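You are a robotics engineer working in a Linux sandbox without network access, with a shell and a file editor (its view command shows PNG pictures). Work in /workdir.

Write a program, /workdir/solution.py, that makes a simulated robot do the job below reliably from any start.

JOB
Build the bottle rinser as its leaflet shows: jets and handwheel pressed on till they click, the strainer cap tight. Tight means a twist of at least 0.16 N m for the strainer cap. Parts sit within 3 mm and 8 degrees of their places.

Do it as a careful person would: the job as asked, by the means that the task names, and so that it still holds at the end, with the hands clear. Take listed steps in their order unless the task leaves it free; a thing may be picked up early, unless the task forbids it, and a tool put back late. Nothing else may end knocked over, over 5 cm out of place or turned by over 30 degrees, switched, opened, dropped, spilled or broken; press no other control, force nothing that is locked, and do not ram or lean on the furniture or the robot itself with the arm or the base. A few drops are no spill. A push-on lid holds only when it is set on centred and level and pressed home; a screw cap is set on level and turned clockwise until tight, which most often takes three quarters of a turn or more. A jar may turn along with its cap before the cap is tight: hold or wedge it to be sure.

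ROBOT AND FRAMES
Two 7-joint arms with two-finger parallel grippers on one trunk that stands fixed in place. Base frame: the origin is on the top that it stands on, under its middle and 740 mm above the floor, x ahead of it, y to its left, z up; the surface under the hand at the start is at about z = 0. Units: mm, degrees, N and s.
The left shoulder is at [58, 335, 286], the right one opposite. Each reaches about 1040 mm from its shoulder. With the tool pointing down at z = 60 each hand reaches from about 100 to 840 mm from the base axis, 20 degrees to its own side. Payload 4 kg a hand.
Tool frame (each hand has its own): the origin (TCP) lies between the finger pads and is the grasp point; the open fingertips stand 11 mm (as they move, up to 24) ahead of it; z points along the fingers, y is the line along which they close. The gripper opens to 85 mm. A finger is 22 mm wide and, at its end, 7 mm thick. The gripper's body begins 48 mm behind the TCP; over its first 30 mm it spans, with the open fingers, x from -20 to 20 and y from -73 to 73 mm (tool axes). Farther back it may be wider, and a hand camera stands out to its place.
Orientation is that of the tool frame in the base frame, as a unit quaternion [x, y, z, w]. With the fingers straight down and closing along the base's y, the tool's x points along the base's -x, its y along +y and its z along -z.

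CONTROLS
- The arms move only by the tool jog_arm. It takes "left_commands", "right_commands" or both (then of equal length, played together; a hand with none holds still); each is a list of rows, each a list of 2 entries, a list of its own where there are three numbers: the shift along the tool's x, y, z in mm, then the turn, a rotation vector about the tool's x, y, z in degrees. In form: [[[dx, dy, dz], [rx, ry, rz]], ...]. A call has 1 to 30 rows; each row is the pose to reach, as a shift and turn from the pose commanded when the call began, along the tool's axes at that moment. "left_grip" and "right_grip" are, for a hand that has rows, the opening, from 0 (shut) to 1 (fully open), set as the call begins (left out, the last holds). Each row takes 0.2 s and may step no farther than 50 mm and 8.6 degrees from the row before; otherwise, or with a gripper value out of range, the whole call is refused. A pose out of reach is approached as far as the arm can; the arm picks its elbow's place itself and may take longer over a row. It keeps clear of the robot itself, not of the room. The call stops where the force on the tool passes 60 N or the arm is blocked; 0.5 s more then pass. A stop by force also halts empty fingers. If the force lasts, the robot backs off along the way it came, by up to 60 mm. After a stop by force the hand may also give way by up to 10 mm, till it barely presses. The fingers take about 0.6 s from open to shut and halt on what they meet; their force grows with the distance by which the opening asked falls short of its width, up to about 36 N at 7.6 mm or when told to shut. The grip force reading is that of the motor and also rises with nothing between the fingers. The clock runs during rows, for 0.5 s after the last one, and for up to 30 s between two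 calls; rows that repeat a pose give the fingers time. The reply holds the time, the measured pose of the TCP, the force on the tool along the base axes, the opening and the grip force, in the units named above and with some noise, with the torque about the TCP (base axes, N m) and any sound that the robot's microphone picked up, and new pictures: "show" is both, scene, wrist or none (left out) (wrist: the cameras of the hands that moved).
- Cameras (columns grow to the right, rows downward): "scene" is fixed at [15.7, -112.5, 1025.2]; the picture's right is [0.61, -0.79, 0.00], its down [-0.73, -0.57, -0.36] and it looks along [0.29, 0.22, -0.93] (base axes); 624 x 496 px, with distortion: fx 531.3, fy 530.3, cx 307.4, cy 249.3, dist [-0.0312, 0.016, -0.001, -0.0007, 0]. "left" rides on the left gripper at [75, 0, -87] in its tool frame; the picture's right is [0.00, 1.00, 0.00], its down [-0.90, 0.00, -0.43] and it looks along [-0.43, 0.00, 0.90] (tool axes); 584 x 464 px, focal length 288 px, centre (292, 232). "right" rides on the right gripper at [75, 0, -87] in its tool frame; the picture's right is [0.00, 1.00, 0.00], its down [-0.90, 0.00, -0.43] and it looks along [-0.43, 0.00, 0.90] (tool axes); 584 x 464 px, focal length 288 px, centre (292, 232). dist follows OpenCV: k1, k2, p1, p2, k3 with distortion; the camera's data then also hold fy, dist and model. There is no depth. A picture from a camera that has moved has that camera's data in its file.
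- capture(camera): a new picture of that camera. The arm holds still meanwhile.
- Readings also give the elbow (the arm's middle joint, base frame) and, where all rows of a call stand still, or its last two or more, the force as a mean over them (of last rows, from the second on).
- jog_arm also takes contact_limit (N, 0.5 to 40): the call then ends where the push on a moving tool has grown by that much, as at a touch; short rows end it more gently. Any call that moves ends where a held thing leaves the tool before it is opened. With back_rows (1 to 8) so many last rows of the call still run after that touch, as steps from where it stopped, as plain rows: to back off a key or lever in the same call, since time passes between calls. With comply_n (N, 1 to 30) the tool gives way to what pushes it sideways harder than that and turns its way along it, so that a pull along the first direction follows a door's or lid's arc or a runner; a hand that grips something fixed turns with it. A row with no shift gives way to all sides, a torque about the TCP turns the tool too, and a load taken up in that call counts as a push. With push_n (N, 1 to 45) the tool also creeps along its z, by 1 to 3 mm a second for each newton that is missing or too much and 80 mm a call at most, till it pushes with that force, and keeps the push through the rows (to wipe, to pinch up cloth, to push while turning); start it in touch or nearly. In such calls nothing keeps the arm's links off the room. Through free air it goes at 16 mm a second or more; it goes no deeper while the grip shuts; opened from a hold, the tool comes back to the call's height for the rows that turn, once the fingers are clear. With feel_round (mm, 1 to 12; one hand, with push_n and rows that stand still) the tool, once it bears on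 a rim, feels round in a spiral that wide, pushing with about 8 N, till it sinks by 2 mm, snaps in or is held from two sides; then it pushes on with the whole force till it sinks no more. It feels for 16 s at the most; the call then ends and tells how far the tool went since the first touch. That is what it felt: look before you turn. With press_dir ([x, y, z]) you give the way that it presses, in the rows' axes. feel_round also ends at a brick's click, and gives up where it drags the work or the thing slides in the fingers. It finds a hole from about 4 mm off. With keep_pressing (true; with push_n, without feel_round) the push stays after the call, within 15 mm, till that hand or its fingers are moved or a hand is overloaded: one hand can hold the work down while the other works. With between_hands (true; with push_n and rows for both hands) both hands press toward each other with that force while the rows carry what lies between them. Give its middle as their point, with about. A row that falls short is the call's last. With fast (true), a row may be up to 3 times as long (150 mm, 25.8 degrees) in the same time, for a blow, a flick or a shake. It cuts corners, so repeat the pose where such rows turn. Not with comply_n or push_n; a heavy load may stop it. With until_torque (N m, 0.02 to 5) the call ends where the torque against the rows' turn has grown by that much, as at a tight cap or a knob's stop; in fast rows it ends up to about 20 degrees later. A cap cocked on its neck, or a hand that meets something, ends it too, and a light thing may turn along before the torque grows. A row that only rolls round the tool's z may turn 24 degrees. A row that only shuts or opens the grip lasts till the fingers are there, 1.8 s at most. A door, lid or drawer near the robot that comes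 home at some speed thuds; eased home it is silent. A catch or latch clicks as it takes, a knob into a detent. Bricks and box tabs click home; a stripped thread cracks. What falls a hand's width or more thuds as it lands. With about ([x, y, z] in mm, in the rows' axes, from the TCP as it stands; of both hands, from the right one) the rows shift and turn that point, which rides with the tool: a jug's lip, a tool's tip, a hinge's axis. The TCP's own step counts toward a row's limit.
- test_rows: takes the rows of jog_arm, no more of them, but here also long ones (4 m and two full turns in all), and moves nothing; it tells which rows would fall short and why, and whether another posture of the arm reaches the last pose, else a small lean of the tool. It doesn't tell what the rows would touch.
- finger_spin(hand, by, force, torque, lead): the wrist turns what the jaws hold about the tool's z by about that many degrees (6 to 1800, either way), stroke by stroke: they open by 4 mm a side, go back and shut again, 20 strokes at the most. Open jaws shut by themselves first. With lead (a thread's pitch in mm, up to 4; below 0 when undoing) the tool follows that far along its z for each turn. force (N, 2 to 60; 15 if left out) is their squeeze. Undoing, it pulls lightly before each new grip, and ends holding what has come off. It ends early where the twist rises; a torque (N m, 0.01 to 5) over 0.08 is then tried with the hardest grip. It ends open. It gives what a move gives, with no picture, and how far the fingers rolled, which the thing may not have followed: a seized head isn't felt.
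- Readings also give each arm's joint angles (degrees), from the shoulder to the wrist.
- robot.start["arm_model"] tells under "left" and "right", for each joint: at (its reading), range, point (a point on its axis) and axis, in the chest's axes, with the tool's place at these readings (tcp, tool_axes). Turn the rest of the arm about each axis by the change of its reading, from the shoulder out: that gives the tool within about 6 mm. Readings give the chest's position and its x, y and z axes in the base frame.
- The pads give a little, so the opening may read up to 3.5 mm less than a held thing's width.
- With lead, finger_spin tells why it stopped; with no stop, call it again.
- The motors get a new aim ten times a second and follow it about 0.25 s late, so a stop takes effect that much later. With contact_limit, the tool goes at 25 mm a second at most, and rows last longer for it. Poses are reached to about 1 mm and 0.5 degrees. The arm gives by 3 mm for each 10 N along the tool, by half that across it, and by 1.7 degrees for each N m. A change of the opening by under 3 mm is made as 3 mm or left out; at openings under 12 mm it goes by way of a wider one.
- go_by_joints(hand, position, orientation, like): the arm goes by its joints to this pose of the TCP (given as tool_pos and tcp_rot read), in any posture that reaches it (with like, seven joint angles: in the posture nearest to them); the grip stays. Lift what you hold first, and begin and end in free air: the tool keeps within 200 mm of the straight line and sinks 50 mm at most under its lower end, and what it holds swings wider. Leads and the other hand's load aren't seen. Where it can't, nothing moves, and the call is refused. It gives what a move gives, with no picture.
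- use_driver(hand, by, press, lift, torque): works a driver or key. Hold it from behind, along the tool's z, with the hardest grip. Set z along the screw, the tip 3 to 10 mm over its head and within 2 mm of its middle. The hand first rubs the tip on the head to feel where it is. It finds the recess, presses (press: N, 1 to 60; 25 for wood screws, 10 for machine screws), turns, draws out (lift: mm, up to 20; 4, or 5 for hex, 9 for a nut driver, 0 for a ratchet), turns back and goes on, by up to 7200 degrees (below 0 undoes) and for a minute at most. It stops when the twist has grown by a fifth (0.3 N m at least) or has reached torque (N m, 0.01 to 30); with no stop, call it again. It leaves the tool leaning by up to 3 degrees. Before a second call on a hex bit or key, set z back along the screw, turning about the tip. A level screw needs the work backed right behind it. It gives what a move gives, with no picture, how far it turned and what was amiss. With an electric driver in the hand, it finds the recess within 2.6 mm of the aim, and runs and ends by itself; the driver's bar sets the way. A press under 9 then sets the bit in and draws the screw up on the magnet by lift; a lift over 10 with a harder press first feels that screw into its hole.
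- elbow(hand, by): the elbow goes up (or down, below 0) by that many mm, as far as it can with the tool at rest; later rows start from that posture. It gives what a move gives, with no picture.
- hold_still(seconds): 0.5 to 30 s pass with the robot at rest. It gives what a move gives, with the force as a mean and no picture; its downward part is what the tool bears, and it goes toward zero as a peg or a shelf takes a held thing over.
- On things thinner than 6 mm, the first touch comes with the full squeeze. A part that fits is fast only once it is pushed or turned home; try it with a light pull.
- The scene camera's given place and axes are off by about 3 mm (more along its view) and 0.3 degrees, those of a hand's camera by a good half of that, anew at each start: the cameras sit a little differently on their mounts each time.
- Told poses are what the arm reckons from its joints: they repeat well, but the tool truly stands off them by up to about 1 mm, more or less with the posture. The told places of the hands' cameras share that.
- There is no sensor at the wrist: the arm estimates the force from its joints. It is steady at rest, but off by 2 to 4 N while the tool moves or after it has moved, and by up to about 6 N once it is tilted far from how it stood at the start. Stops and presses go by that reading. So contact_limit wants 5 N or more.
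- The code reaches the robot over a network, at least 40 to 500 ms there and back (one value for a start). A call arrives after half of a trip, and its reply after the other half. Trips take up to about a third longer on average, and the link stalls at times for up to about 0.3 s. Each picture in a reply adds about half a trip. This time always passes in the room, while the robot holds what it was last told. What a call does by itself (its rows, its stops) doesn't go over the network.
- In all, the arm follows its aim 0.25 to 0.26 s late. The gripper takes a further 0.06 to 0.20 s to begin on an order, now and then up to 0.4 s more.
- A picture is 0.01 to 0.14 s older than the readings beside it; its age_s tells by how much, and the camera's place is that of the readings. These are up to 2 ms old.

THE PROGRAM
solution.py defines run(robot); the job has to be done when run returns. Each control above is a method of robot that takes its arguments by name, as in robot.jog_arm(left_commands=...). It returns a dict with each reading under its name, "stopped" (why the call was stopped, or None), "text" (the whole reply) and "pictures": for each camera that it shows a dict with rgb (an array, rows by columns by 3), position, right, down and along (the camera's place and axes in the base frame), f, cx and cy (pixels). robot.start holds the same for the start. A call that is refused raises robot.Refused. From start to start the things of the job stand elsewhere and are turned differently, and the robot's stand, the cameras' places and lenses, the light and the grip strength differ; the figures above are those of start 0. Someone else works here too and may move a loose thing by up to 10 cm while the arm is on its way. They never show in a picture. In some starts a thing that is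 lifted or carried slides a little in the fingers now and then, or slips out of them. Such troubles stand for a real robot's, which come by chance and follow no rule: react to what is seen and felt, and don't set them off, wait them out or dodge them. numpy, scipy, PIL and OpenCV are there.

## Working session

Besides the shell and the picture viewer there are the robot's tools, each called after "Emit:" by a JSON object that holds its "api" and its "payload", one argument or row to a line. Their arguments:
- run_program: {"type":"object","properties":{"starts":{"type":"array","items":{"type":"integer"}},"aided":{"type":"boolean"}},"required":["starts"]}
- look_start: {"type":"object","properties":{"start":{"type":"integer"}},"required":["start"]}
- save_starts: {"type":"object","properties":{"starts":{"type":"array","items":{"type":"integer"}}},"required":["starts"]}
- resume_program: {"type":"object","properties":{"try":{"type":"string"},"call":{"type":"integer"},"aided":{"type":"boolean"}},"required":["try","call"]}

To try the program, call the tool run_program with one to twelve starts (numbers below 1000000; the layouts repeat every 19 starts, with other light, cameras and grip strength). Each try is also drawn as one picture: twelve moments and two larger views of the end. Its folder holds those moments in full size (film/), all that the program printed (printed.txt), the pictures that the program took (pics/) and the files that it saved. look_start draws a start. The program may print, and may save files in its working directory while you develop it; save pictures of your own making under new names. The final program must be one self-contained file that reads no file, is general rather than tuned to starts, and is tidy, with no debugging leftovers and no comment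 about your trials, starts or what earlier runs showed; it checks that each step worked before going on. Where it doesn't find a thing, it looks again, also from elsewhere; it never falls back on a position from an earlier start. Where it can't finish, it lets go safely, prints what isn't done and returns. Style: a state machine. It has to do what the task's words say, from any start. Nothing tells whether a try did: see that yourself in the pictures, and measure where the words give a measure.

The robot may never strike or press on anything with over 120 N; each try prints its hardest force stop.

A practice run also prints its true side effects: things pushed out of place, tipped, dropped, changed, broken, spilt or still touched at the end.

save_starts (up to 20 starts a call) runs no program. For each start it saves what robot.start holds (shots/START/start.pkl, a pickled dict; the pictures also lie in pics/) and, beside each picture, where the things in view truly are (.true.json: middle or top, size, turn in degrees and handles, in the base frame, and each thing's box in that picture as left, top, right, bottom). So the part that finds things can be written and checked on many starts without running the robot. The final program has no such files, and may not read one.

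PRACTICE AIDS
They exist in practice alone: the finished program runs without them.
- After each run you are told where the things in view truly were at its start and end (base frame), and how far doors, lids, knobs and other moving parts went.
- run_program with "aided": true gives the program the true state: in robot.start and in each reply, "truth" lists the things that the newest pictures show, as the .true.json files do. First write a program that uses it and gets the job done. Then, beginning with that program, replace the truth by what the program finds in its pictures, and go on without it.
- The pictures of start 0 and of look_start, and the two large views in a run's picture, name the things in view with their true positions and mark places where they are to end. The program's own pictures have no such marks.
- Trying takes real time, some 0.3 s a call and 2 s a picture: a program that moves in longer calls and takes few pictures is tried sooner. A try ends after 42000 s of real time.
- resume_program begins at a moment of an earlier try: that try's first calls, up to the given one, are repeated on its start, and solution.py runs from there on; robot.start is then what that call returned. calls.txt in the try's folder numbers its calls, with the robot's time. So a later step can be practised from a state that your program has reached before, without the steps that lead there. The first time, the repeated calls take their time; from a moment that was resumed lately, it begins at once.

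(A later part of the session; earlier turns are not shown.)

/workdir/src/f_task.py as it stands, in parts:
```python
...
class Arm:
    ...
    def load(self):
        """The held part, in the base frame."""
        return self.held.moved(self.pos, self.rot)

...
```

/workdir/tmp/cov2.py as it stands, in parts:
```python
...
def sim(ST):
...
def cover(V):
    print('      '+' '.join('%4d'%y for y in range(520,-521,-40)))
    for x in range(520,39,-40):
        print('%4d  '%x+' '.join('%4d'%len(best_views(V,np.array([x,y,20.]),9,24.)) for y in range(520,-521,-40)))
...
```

```bash
cd /workdir && cat src/f_task.py
```

```text
# ---------------------------------------------------------------- moving

class Arm:
    """One arm with its gripper, its camera and the part that it holds (in the tool's frame)."""

    STILL = [[0.0, 0.0, 0.0], [0.0, 0.0, 0.0]]
    # How far the joints give (radians for each N mm), and the tool along its own axes (mm for each N).
    JOINT_GIVE = np.repeat((0.845e-6, 1.96e-6), (4, 3))
    TOOL_GIVE = np.array([0.11, 0.11, 0.3])

    def __init__(self, robot, name):
        self.robot, self.name, self.side = robot, name, SIDE[name]
        self.chain = Chain(robot.start["arm_model"][name], np.array(robot.start["chest position"], float))
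        self.rest = np.array([330.0, 430.0 * self.side, 300.0])
        self.mount, self.calibrated = np.zeros(6), False
        self.camera_poses, self.bias = [], np.zeros(3)
        self.held = None
        # Postures to which no way was found.
        self.shunned = []
        # Whether a click has been heard, and where the hand was when it felt something leave it.
        self.clicked, self.slipped = False, None
        self.read(robot.start)

    def read(self, reply):
        self.pos = reply[f"{self.name}_tool_pos"] + self.bias
        self.rot = Rotation.from_quat(reply[f"{self.name}_tcp_rot"]).as_matrix()
        self.q = np.array(reply[f"{self.name}_joint angles"], float)
        self.force = np.array(reply[f"{self.name}_ft_force"], float)
        self.width, self.squeeze = reply[f"{self.name}_gripper_width"], reply[f"{self.name}_grip_force"]
        self.clicked |= re.search(r"heard:.*(snap|click)", reply.get("text", "")) is not None
        if self.emptied(reply):
            self.slipped = self.pos
        return reply

    @staticmethod
    def emptied(reply):
        return "left the tool" in (reply.get("stopped") or "")

    def gripping(self):
        return self.squeeze > 0.6 and self.width > 5

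    def column(self):
        return np.linspace((*self.chain.shoulder[:2], 40, 55), (*self.chain.shoulder[:2], 340, 55), 7)

    def body(self):
        """Points (tool frame) on the hand and on what it holds."""
        width = int(self.width)
        load = [self.held.at(self.held.shape.skin[::9])] if self.held else []
        return np.concatenate([*gripper(width, width), *load])

    def load(self):
        """The held part, in the base frame."""
        return self.held.moved(self.pos, self.rot)

    def give(self):
        """How far the tool yields to a force, as a matrix in mm for each N."""
        places, axes, _ = self.chain.forward(self.q)
        levers = np.cross(axes[0], places[0, 7] - places[0, :7])
        return levers.T * self.JOINT_GIVE @ levers + self.rot * self.TOOL_GIVE @ self.rot.T

    def look(self, other):
        """Takes a picture. The tool's pose is then reckoned from the camera's, so that the two agree exactly."""
        picture = self.robot.capture(camera=self.name)["pictures"][self.name]
        axes = np.stack([picture[key] for key in ("right", "down", "along")], 1)
        told = self.pos - self.bias
        self.camera_poses.append(self.rot.T @ np.column_stack([axes, picture["position"] - told]))
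        camera = np.mean(self.camera_poses, 0)
        rot = Rotation.from_matrix(axes @ camera[:, :3].T).as_matrix()
        self.pos = picture["position"] - rot @ camera[:, 3]
        self.bias = self.pos - told
        limbs = other.chain.balls(other.q)[0][:Chain.LINKS if other.held else None]
        body = np.concatenate([BOOM, self.column(), other.column(), limbs])
        return View(picture, self.mount, self.pos, rot, self.width, body)

    def jog(self, rows, **options):
        return self.read(self.robot.jog_arm(**{f"{self.name}_commands": rows}, **options))

    def glide(self, pos, rot=None, stride=12.0, **options):
        """Goes straight to a pose, by at most stride a row; tells whether nothing was in the way."""
        rot = self.rot if rot is None else rot
        for _ in range(3):
            shift, twist = (pos - self.pos) @ self.rot, np.degrees(Rotation.from_matrix(self.rot.T @ rot).as_rotvec())
            count = min(30, int(max(np.linalg.norm(shift) / stride, np.linalg.norm(twist) / 4)) + 1)
            shares = np.arange(1, count + 1) / count
            reply = self.jog([[(share * shift).tolist(), (share * twist).tolist()] for share in shares], **options)
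            if not self.emptied(reply):
                break
        return not reply["stopped"]

    def shift(self, step):
        """Moves the arm's aim by a step, wherever the tool itself is held up."""
        self.jog([[(share * step @ self.rot).tolist(), self.STILL[1]] for share in (0.25, 0.5, 0.75, 1.0)])

    def carrying(self, goal):
        """The tool's pose that has the held part at a goal, with the least turn."""
        rot = align(self.load().axis, goal.axis) @ self.rot
        return goal.pos - rot @ self.held.pos, rot

    def tug(self, shift, limit):
        """Lifts what is held, and tells whether it came; if it resists, the hand goes back."""
        start = self.pos
        came = self.glide(start + shift, stride=3.0, contact_limit=limit)
        if not came:
            self.glide(start, stride=3.0)
        return came

    def swing(self, pos, rot, q):
        self.bias = np.zeros(3)
        reply = self.read(self.robot.go_by_joints(hand=self.name, position=pos.tolist(), like=q.tolist(),
                                                  orientation=Rotation.from_matrix(rot).as_quat().tolist()))
        if reply["stopped"]:
            raise Trouble(reply["stopped"])

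    def grip(self, opening):
        if self.emptied(self.jog([self.STILL], **{f"{self.name}_grip": float(np.clip(opening / 85.0, 0, 1))})):
            self.jog([self.STILL] * 4)

    def hold(self, part):
        """Notes a part (base frame) as held; the pads have centred it between them."""
        held = part.seen_from(self.pos, self.rot)
        self.held = Thing.about(part.kind, held.centre * (1, 0, 1), unit(held.axis * (1, 0, 1)))
        self.slipped = None

    def release(self):
        """Opens the fingers, and returns the part as it was left."""
        part, self.held = self.load(), None
        self.grip(max(self.width, SPECS[part.kind].width) + RELEASE)
        return part

    def push(self, force, way=-UP, rock=0.0, **options):
        """Presses, rocking by some degrees, and then takes the arm's aim back out of the work."""
        turns = rock * heading(np.arange(0.0, 720.0, 51.0)) @ self.rot if rock else np.zeros((5, 3))
        self.jog([[self.STILL[0], twist] for twist in turns.tolist()] + [self.STILL] * 3,
                 push_n=force, press_dir=(way @ self.rot).tolist(), **options)
        self.shift(self.give() @ (self.force - self.force.clip(-2.5, 2.5)))

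    def press(self, forces, depth, pin=None):
        """Presses down with one force after the other, till something clicks or the hand has sunk by depth.

        From the second force on the hand rocks, which frees a part that has cocked. A part that has its pin (at that
        place) in a bore is pressed so that the yielding arm puts no side load on it. Bare fingertips go more nearly
        straight down, so as to stay on a part that gives way at once.
        """
        start, way, rock = self.pos, -unit(self.give() @ UP), 2.0
        if pin is None:
            way, rock, pin = unit(way - UP), 4.0, start + finger_reach(self.width) * self.rot[:, 2]
        about = ((pin - start) @ self.rot).tolist()
        for count, force in enumerate(forces):
            if self.clicked or count and self.pos[2] < start[2] - depth:
                break
            self.push(force, way, rock * (count > 0), about=about)

    def work_loose(self):
        """Pulls lightly on a part that is stuck, while rocking it; tells whether it came."""
        start = self.pos
        self.grip(0.0)
        self.push(6, UP, 8.0, about=self.held.centre.tolist())
        return self.pos[2] > start[2] + 10

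    def screw(self):
        """Turns a cap clockwise; tells whether it came tight."""
        reply = self.read(self.robot.finger_spin(hand=self.name, by=900, force=15, torque=0.26, lead=2.5))
        return "rose to the torque asked for" in reply["text"]


# ---------------------------------------------------------------- the job

LEAFLET = ([("strainer", HOUSING_PLACE), ("cap", HOUSING_PLACE), ("handwheel", STEM_PLACE)]
           + [(kind, place) for kind in ("seal", "cone", "jet") for place in BOSS_PLACES])
CLICKING = ("handwheel", "jet")
REVERSIBLE = ("seal", "strainer")
STATIONS = ((390, 470), (230, 370), (390, 260), (200, 170), (390, 60), (220, 0))
# How a part on its seat is worked home: the height on it to which the fingertips go, their opening on the way there
# and at work, and the forces with which they press in turn.
Finish = namedtuple("Finish", "height opened width forces")
FINISHES = {"strainer": Finish(34.0, 0.0, 0.0, (8, 10)),
            "cap": Finish(11.0, 47.0, 34.6, ()),
            "handwheel": Finish(22.0, 0.0, 0.0, (30, 38, 45)),
            "seal": Finish(9.0, 23.0, 23.0, (30, 30, 37, 44)),
            "cone": Finish(28.0, 41.0, 41.0, (8,)),
            "jet": Finish(48.0, 40.0, 13.6, (30, 38, 45))}
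# How often a part is worked on its seat before it is taken off again, and how far it may slide in the fingers then.
PRESSES, SLIDE = 4, 14.0

State = enum.Enum("State", "SURVEY CHOOSE SEARCH INSPECT PICK NUDGE CARRY OFFER TAKE INSERT ENGAGE LEAVE SET_DOWN "
                           "EXAMINE SECURE RECOVER FINISH DONE")


class Step:
    """One part to be fitted at one place of the base."""

    def __init__(self, kind, place):
        self.kind, self.place, self.spec = kind, place[:2], SPECS[kind]
        self.tries = self.presses = 0
        self.fastened = self.done = False

    def seat(self, base, level):
        return Thing(self.kind, base.at((*self.place, level)), np.eye(3))

    def miss(self, base, part):
        """How far a part's foot is off this seat's axis, and its level over the plate."""
        local = (part.pos - base.pos) @ base.rot
        return np.linalg.norm(local[:2] - self.place), local[2]

    def bears(self, base, part):
        """Whether a part sits on this seat well enough to be worked home."""
        offset, level = self.miss(base, part)
        return part.kind == self.kind and offset < 4 and level < self.spec.mouth + 6 and angle(part.axis, UP) < 20


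class Job:
    """The state machine. Each state's method does its work and returns the next state."""

    def __init__(self, robot):
        self.robot = robot
        self.arms = {name: Arm(robot, name) for name in HANDS}
        self.arm = self.arms["left"]
        self.bench = Bench([arm.chain.shoulder for arm in self.arms.values()])
        self.steps = [Step(kind, place) for kind, place in LEAFLET]
        self.step = self.part = self.lost = self.base = None
        self.surveys = self.troubles = self.snags = 0
        self.outdated = True

    def run(self):
        state = State.SURVEY
        while state is not State.DONE:
            try:
                state = getattr(self, state.name.lower())()
            except (Trouble, self.robot.Refused, ValueError) as trouble:
                print(f"{state.name.lower()}: {trouble}")
                self.troubles += 1
                state = State.DONE if state is State.FINISH else State.RECOVER if self.troubles < 60 else State.FINISH
        missing = [step.kind for step in self.waiting()]
        print("not fitted: " + ", ".join(missing) if missing else "the rinser is built")

    # ------------------------------------------------------------ shared moves

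    @property
    def other(self):
        return self.arms["left" if self.arm.name == "right" else "right"]

    def waiting(self):
        return [step for step in self.steps if not step.done]

    def planner(self, without=None, firm=None):
        return Planner(self.arm, self.other, self.bench.terrain(without), self.bench.unseen, firm)

    def look(self):
        return self.arm.look(self.other)

    def travel(self, pos, rot, q):
        arm, planner, banned = self.arm, self.planner(), []
        while q is not None and len(banned) < 7:
            route = planner.route(arm.body(), q, banned)
            if route is None:
                break
            places, _, axes = arm.chain.forward(route)
            places[-1, 7], axes[-1] = pos, rot
            for leg in range(1, len(route)):
                try:
                    arm.swing(places[leg, 7], axes[leg], route[leg])
                except self.robot.Refused:
                    banned.append(route[leg - 1:leg + 1])
                    break
            else:
                return
            # Rows get the hand out of corners from which the joints find no way.
            path = arm.pos + np.linspace(15.0, 90.0, 6)[:, None] * unit(arm.rest + 150.0 * UP - arm.pos)
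            if len(banned) % 2 == 0 and planner.clears(arm.body(), path, arm.rot[None], 6, 10).all():
                arm.glide(path[-1])
        arm.shunned += [] if q is None else [q]
        raise Trouble("no free way to the pose")

    def hover(self, pos, rot, q, least, way=UP):
        """Travels to where the hand stands clear over a pose."""
        planner = self.planner()
        above = pos + way * planner.lift(self.arm.body(), pos, rot, least, way)
        self.travel(above, rot, planner.shifted(q, above, rot))

    def rise(self, least=20.0):
        """Draws the hand up, clear of everything."""
        arm = self.arm
        way = UP if arm.held else way_in(arm.rot)
        arm.glide(arm.pos + way * self.planner().lift(arm.body(), arm.pos, arm.rot, least, way), stride=8.0)

    def park(self):
        arm = self.arm
        if np.linalg.norm(arm.pos - arm.rest) > 10:
            rot = tool_axes(90.0 * arm.side)
            self.travel(arm.rest, rot, self.planner().posture(arm.rest, rot)[0])

    def use(self, name):
        """Takes one arm into use, with the other out of its way."""
        self.arm = self.arms[name]
        self.arm = self.other
        self.park()
        self.arm = self.other

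    def part_hands(self):
        """After a handover, made or not, draws the empty hand away and leaves the other one in use."""
        if self.other.held:
            self.arm = self.other
        empty = self.other
        if np.linalg.norm(empty.pos - self.arm.pos) < 170:
            empty.grip(HANDOVER)
            empty.glide(empty.pos - 150.0 * empty.rot[:, 2], stride=8.0)
            self.arm.grip(0.0)
        if self.arm.held:
            self.use(self.arm.name)

    def glances(self, aims, depth, hint=None):
        """Pictures of points (each with its offset from the picture's middle), as far as they can be had."""
        views = []
        for point, side in aims:
            pose = self.planner().vantage(point, depth, side, self.arm.rot if hint is None else hint)
            if pose:
                self.travel(pose.pos, pose.rot, pose.q)
                views.append(self.look())
< truncated lines 321-481 >
...t in bench.fitted and step.presses < PRESSES and step.bears(self.base, part):
                    bench.loose.remove(part)
                    bench.fitted[step] = part
            if step in bench.fitted:
                self.step = step
                return State.EXAMINE
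        strays = [part for part in bench.loose if bench.on_base(part)]
        parts = [part for part in strays if part.setbacks < 7] or [part for part in bench.loose if part.kind == kind]
        if not parts:
            return State.SURVEY
        waiting[0].tries += 1
        self.part = min(parts, key=lambda part: (part.setbacks, part.score < SURE[part.kind], -part.centre[2]))
        swap = self.part.setbacks % 3 == 2 and abs(self.part.centre[1]) < 260
        self.use("left" if (self.part.centre[1] > 0) != swap else "right")

        def merit(step):
            free = all(step.miss(self.base, part)[0] > 30 for part in strays if part is not self.part)
            return free, np.linalg.norm(step.seat(self.base, 0).pos - self.arm.chain.shoulder)

        self.step = max(waiting, key=merit)
        return State.INSPECT

    def search(self):
        """Looks round the place where a part went missing."""
        point, self.lost = self.lost * (1, 1, 0), None
        self.bench.update(self.glances([(point + 70.0 * way, 0.0) for way in heading(np.arange(45.0, 360.0, 90.0))], 190.0))
        return State.CHOOSE

    def inspect(self):
        """Measures the chosen part and its neighbours from near."""
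        part = self.part
        part.setbacks += 1
        views = self.close_look(part.centre)
        self.bench.refit_edges(views)
        self.bench.update(views, part.centre)
        part.setbacks -= 1
        if part in self.bench.loose:
            return State.PICK
        if self.bench.lacking(part.kind):
            self.lost = part.centre
        return State.CHOOSE

    def pick(self):
        arm, part, spec = self.arm, self.part, SPECS[self.part.kind]
        grasp = self.plan_grasp()
        part.setbacks += 1
        if not grasp or part.setbacks % 5 == 0:
            return State.NUDGE if part.setbacks > 1 else State.CHOOSE
        arm.grip(grasp.opening)
        self.hover(grasp.pos, grasp.rot, grasp.q, 30.0, way_in(grasp.rot))
        view, others = self.look(), neighbours(part, self.bench.parts(part))
        again = fit(part, [view], (2, 2, 0.2, 1, 1, 1), others=others)
        score, share = agreement(again, view, others, hues=HUES)
        shift = again.centre - part.centre
        if share > 0.3 and (score < 0.8 * FOUND[part.kind] or np.linalg.norm(shift) > 3.5):
            raise Trouble(f"the {part.kind} isn't where it was")
        goal = grasp.pos + 0.7 * shift * (share > 0.3)
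        if not arm.glide(goal + 8.0 * way_in(grasp.rot), grasp.rot, stride=5.0, contact_limit=10):
            raise Trouble("the fingers met something")
        if not arm.glide(goal, grasp.rot, stride=2.0, contact_limit=8) and np.linalg.norm(arm.pos - goal) > 2.5:
            raise Trouble("the fingers met something")
        shut = spec.shut - 5.0 * self.wedged(part)
        arm.grip(shut)
        if arm.width < shut - 3:
            # The fingertips have caught on the ground.
            arm.grip(grasp.opening)
            arm.shift(1.5 * UP)
            arm.grip(shut)
        arm.hold(grasp.part.shifted(goal - grasp.pos))
        if not (arm.gripping() or part.kind == "seal") or arm.width > spec.width + 3.5:
            arm.release()
            raise Trouble(f"the fingers didn't close on the {part.kind} alone")
        came = arm.tug(12.0 * (part.axis if part.axis[2] > 0.97 else UP), 9 if self.bench.on_base(part) else 20)
        if not (came or self.wedged(part) and arm.work_loose()):
            arm.release()
            for step in self.waiting():
                step.presses = 0
            raise Trouble(f"the {part.kind} didn't come along")
        self.bench.loose.remove(part)
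        self.bench.taken.append(part)
        self.snags = 0
        self.rise()
        planned = arm.held.axis
        self.check_hold(unsettled=abs(part.axis[2]) < 0.99)
        known = arm.held.score > FOUND[part.kind] and (part.kind == "jet" or angle(planned, arm.held.axis) < 10)
        return State.CARRY if grasp.purpose is not for_moving and (known or part.setbacks > 3) else State.SET_DOWN

    def nudge(self):
        """Rolls or drags a part that can't be gripped toward more room, with the shut fingertips on its top."""
        arm, part = self.arm, self.part
        skin, terrain = part.at(part.shape.skin[::5]), self.bench.terrain(part)
        ways = heading(np.arange(0.0, 360.0, 22.5) + 7.0 * part.setbacks)

        def hindrance(way):
            ahead = [terrain.height(skin + reach * way, radius) - skin[:, 2] for reach, radius in ((9, 0), (18, 0), (18, 14))]
            return np.maximum(ahead, 0).mean(1) @ (6, 3, 1)

        way = min(ways, key=hindrance)
        tops = [skin[skin[:, 2] > skin[:, 2].max() - 0.7].mean(0)]
        tops += [part.at((0, 0, height)) + 6.5 * UP for height in (35, 65) if part.kind == "jet"]
        poses = (self.planner(part).upright(top - 6.0 * way, 0.0, 0.0, np.cross(UP, way)) for top in tops)
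        pose = next(filter(None, poses), None)
        if not pose:
            raise Trouble(f"no way to get at the {part.kind}")
        arm.grip(0.0)
        self.hover(pose.pos, pose.rot, pose.q, 20.0)
        arm.glide(pose.pos + 7.0 * UP, pose.rot, stride=5.0, contact_limit=8)
        arm.glide(pose.pos - 9.0 * UP, stride=2.0, contact_limit=6)
        arm.glide(arm.pos + 28.0 * way - 1.0 * UP, stride=3.0, contact_limit=9)
        part.pos = part.pos + 14.0 * way
        self.rise()
        return State.CHOOSE

    def carry(self):
        """Takes the held part over its seat."""
        step, held = self.step, self.arm.held
        if held.kind == "jet" and angle(held.axis, -UP) > 45:
            return State.OFFER
        place = self.planner().placing(held, [(step.seat(self.base, step.spec.entered), 0.0)])
        if not place:
            return State.SET_DOWN
        self.hover(place.pos, place.rot, place.q, step.spec.mouth - step.spec.entered + 36.0)
        return State.INSERT

    def offer(self):
        """Holds a jet out to the other hand, tip first, beside the base."""
        arm = self.arm
        middle = self.base.pos * (1, 1, 0) + (0.0, arm.side * (210.0 - 40.0 * self.snags), 0.0)
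        axis = unit((0.25, -arm.side, 1.15))
        goals = [(Thing.about("jet", middle + height * UP, axis), height / 50) for height in (125, 175)]
        place = taking(arm.held) and self.planner().placing(arm.held, goals)
        if not place:
            return State.SET_DOWN
        self.travel(place.pos, place.rot, place.q)
        self.check_hold()
        return State.TAKE

    def take(self):
        """Takes the offered jet by its top with the other hand."""
        giver, taker, jet, hold = self.arm, self.other, self.arm.load(), taking(self.arm.held)
        if not hold:
            return State.SET_DOWN
        pos, rot = giver.pos + giver.rot @ hold.pos, giver.rot @ hold.rot
        self.arm, away = taker, pos + 150.0 * jet.axis
        taker.grip(HANDOVER)
        self.travel(away, rot, self.planner().posture(away, rot)[0])
        taker.glide(pos + 55.0 * jet.axis, rot)
        view = self.look()
        seen = judge(fit(jet, [view], (3, 3, 3, 2, 2, 2), (6, 5, 4, 3, 2, 1.5)), [view], (), 1, HUES)
        if seen.score > 0.25:
            pos, jet = pos + seen.centre - jet.centre, seen
        taker.glide(pos, rot, stride=4.0, contact_limit=9)
        if np.linalg.norm(taker.pos - pos) > 6:
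            raise Trouble("the hands didn't get together")
        taker.grip(0.0)
        if not taker.gripping() or taker.width > SPECS["jet"].width + 3.5:
            raise Trouble("the fingers didn't close on the jet alone")
        taker.hold(jet)
        giver.held = None
        self.part_hands()
        self.check_hold()
        return State.CARRY

    def insert(self):
        """Lines the held part up with its seat and lowers it."""
        arm, step, spec = self.arm, self.step, self.step.spec
        view = self.check_hold()
        self.snags += 1
        if not self.locate_base([view], [arm.load()]) or self.snags > 4 or self.waiting()[0].kind != step.kind:
            return State.SET_DOWN
        pos, rot = arm.carrying(step.seat(self.base, spec.entered))
        crowded = self.planner().crowding(gripper(spec.width, spec.width), pos[None] + 2.0 * UP, rot[None])[0] == np.inf
        if crowded or angle(arm.load().axis, UP) > 10:
            return State.CARRY
        clear = 35.0 if step.kind == "cap" else spec.mouth
        self.lower(clear + 12.0, stride=5.0, contact_limit=10)
        view = self.check_hold()
        if step.kind == "seal":
            self.sight_boss(view)
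        self.lower(clear + 4.0, stride=3.0, contact_limit=10)
        arm.clicked = False
        ring = step.kind in ("seal", "cone")
        self.lower(spec.entered - 1.0, stride=1.6, contact_limit=10 if ring else 7)
        return State.LEAVE if ring else State.ENGAGE

    def engage(self):
        """Feels for the seat if the part has met its rim, and presses in a part that clicks."""
        arm, kind = self.arm, self.step.kind
        pos, rot, entered = arm.pos, arm.rot, self.entered()
        if not entered:
            arm.push(15 if kind in CLICKING else 9, feel_round=4)
            entered = self.entered() or pos[2] - arm.pos[2] > 4
            if entered and kind in CLICKING and not arm.clicked:
                arm.glide(np.append(pos[:2], arm.pos[2]), rot, stride=2.0, contact_limit=7)
        if entered and kind in CLICKING:
            arm.press(FINISHES[kind].forces, SLIDE, arm.load().pos)
        return State.LEAVE if entered or arm.clicked or not arm.tug(30.0 * UP, 8) else State.INSERT

    def leave(self):
        """Lets go of the part on its seat."""
        step = self.step
        step.fastened, step.presses = self.arm.clicked and step.kind in CLICKING, 0
        self.bench.fitted[step] = step.seat(self.base, max(step.miss(self.base, self.arm.release())[1], step.spec.home))
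        self.rise()
        return State.EXAMINE

    def set_down(self):
        """Puts the held part on a free spot, to be taken anew."""
        arm = self.arm
        goals = self.restaging(arm.held.kind) + self.resting_places(arm.held.kind, [(arm.load().axis, 14.0)])
        place = self.planner().placing(arm.held, goals)
        if not place:
            raise Trouble("no place to put the part down")
        self.hover(place.pos, place.rot, place.q, 20.0)
        self.check_hold()
        arm.glide(place.pos + 8.0 * UP, stride=5.0, contact_limit=8)
        arm.glide(place.pos - 4.0 * UP, stride=2.0, contact_limit=6)
        self.put_back(arm.release())
        self.rise()
        return State.CHOOSE

    def examine(self):
        """Sees how the part sits on its seat."""
        step, spec, bench = self.step, self.step.spec, self.bench
        left = bench.fitted[step]
        views = self.close_look(left.centre)
        if not self.locate_base(views, [left]):
            return State.SURVEY
        del bench.fitted[step]
        part = seated_pose(step.seat(self.base, spec.home), spec.mouth - spec.home, views, [bench.terrain()])
        if part.score < SEATED[step.kind]:
            self.lost = left.centre
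            step.presses += 1
            return State.CHOOSE
        offset, level = step.miss(self.base, part)
        fast = step.fastened or step.kind not in (*CLICKING, "cap") or step.presses >= 2
        home = offset < 4 and level < spec.home + (5.0 if step.fastened else 2.6 if step.presses else 1.8)
        spent = step.presses >= (PRESSES if level < spec.mouth - 3 else 2)
        if not (home or step.fastened) and (spent or not step.bears(self.base, part)):
            self.put_back(part)
            step.presses = PRESSES
            return State.CHOOSE
        bench.fitted[step] = part if step.kind == "jet" and not home else step.seat(self.base, max(level, spec.home))
        if not (home and fast) and step.presses < PRESSES:
            return State.SECURE
        step.done, self.arm.shunned = True, []
        return State.CHOOSE

    def secure(self):
        """Screws the cap tight, or presses another part home."""
        arm, step, finish = self.arm, self.step, FINISHES[self.step.kind]
        part = self.bench.fitted[step]
        level = step.miss(self.base, part)[1]
        grasping = finish.opened > finish.width
        step.presses += 1
        tips = step.seat(self.base, level if grasping else step.spec.home).at((0, 0, finish.height))
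        pose = self.planner(part).upright(tips, finish.width, finish.opened, part.axis)
        if not pose:
            raise Trouble(f"no way to get at the {step.kind}")
        arm.grip(finish.opened)
        self.hover(pose.pos, pose.rot, pose.q, 36.0)
        if not self.locate_base([self.look()], [part]):
            return State.SURVEY
        foot = step.seat(self.base, level).pos
        goal = np.append(foot[:2], pose.pos[2])
        arm.glide(goal + (level - step.spec.home + 6.0) * UP, pose.rot, stride=5.0, contact_limit=10)
        arm.glide(goal, pose.rot, stride=2.0, contact_limit=7)
        if grasping and arm.pos[2] > goal[2] + 3:
            raise Trouble("the fingers met something")
        arm.clicked = False
        if step.kind == "cap":
            step.fastened = any(arm.screw() for _ in range(3))
        elif step.kind in CLICKING:
            arm.grip(0.0)
            arm.press(finish.forces, SLIDE, foot)
            step.fastened |= arm.clicked
            arm.grip(grasping * (finish.width + RELEASE))
        else:
            arm.press(finish.forces, arm.pos[2] - goal[2] - 3.0)
        self.rise()
        return State.EXAMINE

    def recover(self):
        """Gets the hand clear after a trouble, and takes stock of what it holds."""
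        self.part_hands()
        arm = self.arm
        if arm.held and not arm.tug(15.0 * UP, 10):
            if self.step.bears(self.base, arm.load()):
                return State.LEAVE
            self.put_back(arm.release())
        if not arm.held and arm.gripping():
            arm.grip(arm.width + RELEASE)
        self.rise(5.0 if arm.held else 20.0)
        if not arm.held:
            return State.CHOOSE
        self.check_hold()
        self.snags += 1
        onward = self.snags < 3 and arm.held.kind == self.step.kind and not self.outdated
        return State.CARRY if onward else State.SET_DOWN

    def finish(self):
        """Lets go of whatever is held, and takes both arms out of the way."""
        self.part_hands()
        arm = self.arm
        if arm.held:
            arm.glide(arm.pos * (1, 1, 0), stride=4.0, contact_limit=6)
            arm.release()
            self.rise()
        self.park()
        self.use(arm.name)
        return State.DONE


def run(robot):
    Job(robot).run()
```

```bash
cd /workdir && sed -n 318,484p src/f_task.py
```

```text
            if pose:
                self.travel(pose.pos, pose.rot, pose.q)
                views.append(self.look())
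        return views

    def close_look(self, point):
        """Two near pictures of a point, from either side."""
        side = np.copysign(40.0, (point - self.arm.pos) @ self.arm.rot[:, 1])
        for depth in (95.0, 150.0):
            views = self.glances([(point, side), (point, -side)], depth)
            if len(views) == 2:
                return views
        raise Trouble("no place to look from")

    def assembly(self):
        """The shape of the base as far as it is built."""
        return base_shape([(SHAPES[step.kind], np.append(step.place, step.spec.home)) for step in self.steps
                           if step.done and step.kind not in ("strainer", "jet")])

    def calibrate(self):
        """Corrects the place of the hand's camera by pictures of the base, and returns them."""
        arm, views = self.arm, []
        for yaw, pitch in ((0, 0), (90, 0), (150, -20), (30, -30), (-70, 0)):
            rot = tool_axes(yaw * arm.side, pitch)
            pos = self.base.pos - rot @ (30.0, 0.0, 120.0)
            pose = self.planner().choose(pos[None], rot[None], np.zeros(1), gripper(85, 85))
            if pose:
                self.travel(pose.pos, pose.rot, pose.q)
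                views.append(self.look())
        self.base = fit(self.base, views, (20, 20, 3, 0.05, 0.05, 5), (6, 6, 4, 4, 3, 3, 2, 2, 2, 2), calibrate=True)
        arm.calibrated = True
        return views

    def locate_base(self, views, others):
        """Measures the base anew; tells whether it still stands where it stood."""
        jets = [part for part in self.bench.fitted.values() if part.kind == "jet"]
        base, others = Thing("base", self.base.pos, self.base.rot, self.assembly()), [*others, *jets]
        base = fit(base, views, (3, 3, 1.5, 0.15, 0.15, 1), (5, 4, 3, 2, 2, 1.5), others=others)
        base.score = np.mean([agreement(base, view, others)[0] for view in views])
        self.outdated = base.score < 0.2 or np.linalg.norm(base.pos - self.bench.base.pos) > 6
        if self.outdated:
            return False
        self.base = base
        # A cone lies loose until a jet holds it; one that doesn't show any more has to be seen to again.
        for step in self.steps:
            if step.done and step.kind == "cone" and all(step.miss(base, jet)[0] > 20 for jet in jets):
                looks = [agreement(step.seat(base, step.spec.home), view, others, hues=HUES) for view in views]
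                step.done = max((score for score, share in looks if share > 0.75), default=1.0) > 0.26
        return True

    def sight_boss(self, view):
        """Places the base by the step's boss alone, as it shows through the held seal."""
        boss, seal = Thing("base", self.step.seat(self.base, 0.0).pos, np.eye(3), BOSS), [self.arm.load()]
        seen = fit(boss, [view], (1.5, 1.5, 0.05, 0.01, 0.01, 0.01), (4, 3, 2, 1.5), others=seal)
        if agreement(seen, view, seal)[0] > 0.45:
            self.base = self.base.shifted(seen.pos - boss.pos)

    def check_hold(self, unsettled=False):
        """Measures how the held part sits in the fingers, and returns the picture."""
        arm, view = self.arm, self.look()
        held = held_pose(arm.held, view, [self.bench.terrain()], unsettled)
        if not arm.gripping() and not (held.kind == "seal" and held.score > 0.33):
            arm.held, self.lost = None, arm.pos if arm.slipped is None else arm.slipped
            raise Trouble(f"the {held.kind} isn't in the fingers")
        arm.held, arm.slipped = held, None
        return view

    def lower(self, level, **options):
        """Moves the held part straight to a level over its seat."""
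        self.arm.glide(*self.arm.carrying(self.step.seat(self.base, level)), **options)

    def entered(self):
        """Whether the held part has got past its seat's rim."""
        spec = self.step.spec
        offset, level = self.step.miss(self.base, self.arm.load())
        return offset < 6 and level < (spec.mouth + spec.entered) / 2 + 1

    def put_back(self, part):
        part.score, part.setbacks = SURE[part.kind], self.part.setbacks
        self.bench.loose.append(part)

    def resting_places(self, kind, axes):
        """Goals on free spots for a part with one of the axes, which are given with their costs."""
        return [(Thing.about(kind, spot + (lift + SHAPES[kind].depth(axis)) * UP, axis), cost + 0.4 * lift)
                for spot in self.bench.free_spots(self.arm.pos, self.arm.side) for axis, cost in axes for lift in (0.5, 8)]

    def restaging(self, kind):
        """Goals from which a part can be taken anew: standing if it can stand, or else as nearly lying as can be."""
        slopes = ((-0.085, 5.0), (0.5, 9.0)) if kind == "jet" else ((0.0, 5.0), (0.6, 4.0))
        lying = [(unit(way + slope * UP), cost) for way in heading(np.arange(0.0, 360.0, 60.0)) for slope, cost in slopes]
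        return self.resting_places(kind, lying + [(UP, 0.0)] * (kind != "jet"))

    def wedged(self, part):
        """A seal that sits askew on a boss needs a grip that squashes it, and can't be put on so."""
        return part.kind == "seal" and self.bench.on_base(part) and part.centre[2] > PLATE_Z + 10

    def plan_grasp(self):
        part, step = self.part, self.step
        random = np.random.default_rng(part.setbacks)
        firm = Terrain(self.bench.fixed, self.bench.fitted.values()) if part.setbacks >= 4 else None
        planner = self.planner(part, firm)
        ends = [part, part.flipped()] if part.kind in REVERSIBLE and part.axis[2] < 0.7 else [part]

        def best(*plans):
            grasps = [planner.grasp(end, *plan, lambda: random.uniform(0, min(part.setbacks, 3)))
                      for end in ends for plan in plans]
            return min(filter(None, grasps), key=lambda grasp: grasp.cost, default=None)

        seat = [(step.seat(self.base, step.spec.entered), 0.0)]
        wanted = part.kind == step.kind and not self.wedged(part)
        direct = wanted and best((for_seating, lambda held: planner.placing(held, seat)), (for_passing, taking))
        if direct and (direct.cost < 9 or part.setbacks):
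            return direct
        spots = self.restaging(part.kind)
        restaged = best((for_moving, lambda held: planner.placing(held, spots)))
        if direct and not (restaged and restaged.cost + 4 < direct.cost):
            return direct
        return restaged or (planner.skew_grasp(part) if part.kind == "jet" else None)

    # ------------------------------------------------------------ states

    def survey(self):
        """Looks over the whole bench with both hands' cameras."""
        if self.surveys == 6:
            return State.FINISH
        shift = min(self.surveys, 1) * 55.0 * heading(137.5 * self.surveys)
        self.surveys += 1
        views = []
        for name in HANDS:
            self.use(name)
            side = self.arm.side
            self.arm.grip(85.0)
            views += self.glances([((x, side * y, 0.0) + shift, 0.0) for x, y in STATIONS], 215.0, tool_axes(90.0 * side))
        furniture = find_furniture(views, self.assembly())
        if not furniture:
            return State.SURVEY
        self.bench.furnish(*furniture)
        self.base = self.bench.base
        for name in reversed(HANDS):
            if not self.arms[name].calibrated:
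                self.use(name)
                views += self.calibrate()
        for view in views:
            view.refresh()
        self.bench.furnish(furniture[0], self.base, *furniture[2:])
        self.bench.fitted = {step: step.seat(self.base, step.spec.home) for step in self.bench.fitted}
        self.bench.update(views)
        self.lost, self.outdated = None, False
        return State.CHOOSE

    def choose(self):
        """Picks the next step of the leaflet, a part and the arm to move it. Strays on the base are moved first."""
        bench, waiting = self.bench, self.waiting()
        if not waiting or waiting[0].tries >= 20:
            return State.FINISH
        if self.outdated:
            return State.SURVEY
        if self.lost is not None:
            return State.SEARCH
        kind = waiting[0].kind
        waiting = [step for step in waiting if step.kind == kind]
        for step in waiting:
            for part in list(bench.loose):
                if step not in bench.fitted and step.presses < PRESSES and step.bears(self.base, part):
                    bench.loose.remove(part)
                    bench.fitted[step] = part
            if step in bench.fitted:
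```

```bash
cd /workdir && sed -e '$d' tmp/cov2.py > tmp/cov3.py && cat >> tmp/cov3.py <<'E'
cover(sim(((440,490),(220,400),(450,350),(180,270),(450,210),(180,140),(430,70),(220,10))))
cover(sim(((430,470),(230,400),(440,320),(180,270),(440,180),(190,130),(420,50),(230,0))))
E
time python3 - < tmp/cov3.py; python3 - <<'E'
import glob,json,numpy as np
P=[]
for f in glob.glob('/workdir/shots/*/pics/*scene.true.json'):
    d=json.load(open(f))
    d=d if isinstance(d,list) else d.get('things',d)
    for t in d:
        c=t.get('centre') or t.get('middle') or t.get('top')
        P.append((t['name'],*c))
names=sorted(set(p[0] for p in P))
for n in names:
    a=np.array([p[1:] for p in P if p[0]==n]); print(n,len(a),a.min(0),a.max(0))
E
```

```text
l [440. 499. 315.] 0.1 | l [218. 409. 315.] 0.7 | l [450. 359. 315.] 0.2 | l [180. 279. 315.] 0.3 | l [450. 219. 315.] 0.3 | l [180. 149. 315.] 0.3 | l [430.  79. 315.] 0.4 | l [220.  19. 315.] 0.4 | 
r [ 440. -499.  315.] 0.1 | r [ 218. -409.  315.] 0.7 | r [ 450. -359.  315.] 0.2 | r [ 180. -279.  315.] 0.3 | r [ 450. -219.  315.] 0.3 | r [ 180. -149.  315.] 0.3 | r [430. -79. 315.] 0.4 | r [220. -19. 315.] 0.4 | 
       520  480  440  400  360  320  280  240  200  160  120   80   40    0  -40  -80 -120 -160 -200 -240 -280 -320 -360 -400 -440 -480 -520
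 520     1    2    2    2    2    2    2    2    2    2    2    2    1    2    1    2    2    2    2    2    2    2    2    2    2    2    1
 480     1    2    3    3    3    2    2    2    2    2    2    3    4    4    4    3    2    2    2    2    2    2    3    3    3    2    1
 440     2    3    3    3    3    4    3    3    4    4    4    6    6    4    6    6    4    4    4    3    3    4    3    3    3    3    2
 400     2    3    3    4    3    3    4    4    4    4    4    4    5    4    5    4    4    4    4    4    4    3    3    4    3    3    2
 360     2    3    3    4    2    3    4    3    4    3    3    3    4    4    4    3    3    3    4    3    4    3    2    4    3    3    2
 320     2    3    3    3    3    4    3    3    3    3    3    2    3    2    3    2    3    3    3    3    3    4    3    3    3    3    2
 280     2    3    3    3    3    4    5    3    3    3    4    3    3    2    3    3    4    3    3    3    5    4    3    3    3    3    2
 240     2    3    3    4    3    4    5    4    4    4    5    4    4    4    4    4    5    4    4    4    5    4    3    4    3    3    2
 200     2    2    3    4    3    3    5    4    4    4    6    4    5    6    5    4    6    4    4    4    5    3    3    4    3    2    2
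 160     1    1    1    3    3    2    2    2    2    2    4    4    5    6    5    4    4    2    2    2    2    2    3    3    1    1    1
 120     1    1    1    2    1    0    2    2    2    2    2    2    3    2    3    2    2    2    2    2    2    0    1    2    1    1    1
  80     0    1    1    0    0    0    0    2    1    1    2    1    2    2    2    1    2    1    1    2    0    0    0    0    1    1    0
  40     0    1    1    0    0    0    0    2    1    1    2    1    1    0    1    1    2    1    1    2    0    0    0    0    1    1    0
l [430. 479. 315.] 0.1 | l [230. 490. 302.] 0.4 | l [440. 329. 315.] 0.2 | l [180. 279. 315.] 0.3 | l [440. 189. 315.] 0.3 | l [190. 139. 315.] 0.3 | l [420.  59. 315.] 0.4 | l [230.   9. 315.] 0.3 | 
r [ 430. -479.  315.] 0.1 | r [ 230. -490.  302.] 0.4 | r [ 440. -329.  315.] 0.2 | r [ 180. -279.  315.] 0.3 | r [ 440. -189.  315.] 0.3 | r [ 190. -139.  315.] 0.3 | r [420. -59. 315.] 0.4 | r [230.  -9. 315.] 0.3 | 
       520  480  440  400  360  320  280  240  200  160  120   80   40    0  -40  -80 -120 -160 -200 -240 -280 -320 -360 -400 -440 -480 -520
 520     1    1    2    2    1    3    3    2    1    2    3    1    1    2    1    1    3    2    1    2    3    3    1    2    2    1    1
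 480     1    1    3    3    3    3    3    2    2    2    3    5    4    6    4    5    3    2    2    2    3    3    3    3    3    1    1
 440     2    2    3    3    3    5    3    3    4    5    6    6    6    6    6    6    6    5    4    3    3    5    3    3    3    2    2
 400     2    2    3    4    4    3    3    4    4    4    4    5    5    4    5    5    4    4    4    4    3    3    4    4    3    2    2
 360     2    2    3    4    4    3    3    4    3    3    4    4    4    4    4    4    4    3    3    4    3    3    4    4    3    2    2
 320     2    2    3    3    3    4    4    4    2    3    3    3    3    4    3    3    3    3    2    4    4    4    3    3    3    2    2
 280     2    2    3    3    3    4    4    4    2    3    5    4    3    4    3    4    5    3    2    4    4    4    3    3    3    2    2
 240     2    2    3    4    3    4    4    5    4    6    5    5    4    6    4    5    5    6    4    5    4    4    3    4    3    2    2
 200     2    2    3    4    4    4    4    5    4    4    6    5    6    6    6    5    6    4    4    5    4    4    4    4    3    2    2
 160     1    1    2    3    3    2    2    4    3    2    5    5    5    6    5    5    5    2    3    4    2    2    3    3    2    1    1
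 120     1    1    1    2    1    0    1    2    2    2    2    2    3    4    3    2    2    2    2    2    1    0    1    2    1    1    1
  80     1    1    1    1    0    0    0    2    1    1    2    2    2    2    2    2    2    1    1    2    0    0    0    1    1    1    1
  40     1    1    1    1    0    0    0    2    1    1    2    3    2    0    2    3    2    1    1    2    0    0    0    1    1    1    1
cup seal 76 [  38. -282.    5.] [480. 418.  17.]
mesh strainer 19 [ 133. -308.    8.] [300. 113.  29.]
neck cone 76 [189.  73.  14.] [493. 471.  26.]
rinser base 2 [338.   0.  36.] [338. 100.  36.]
rinser leaflet 17 [ 560. -101.  133.] [633.  75. 133.]
spray jet 76 [ 272. -434.   10.] [519. 172.  57.]
strainer cap 19 [ 274. -468.   17.] [ 445. -186.   26.]
valve handwheel 19 [ 174. -346.   11.] [315. -75.  23.]
real	0m3.814s
user	0m3.716s
sys	0m0.272s
```

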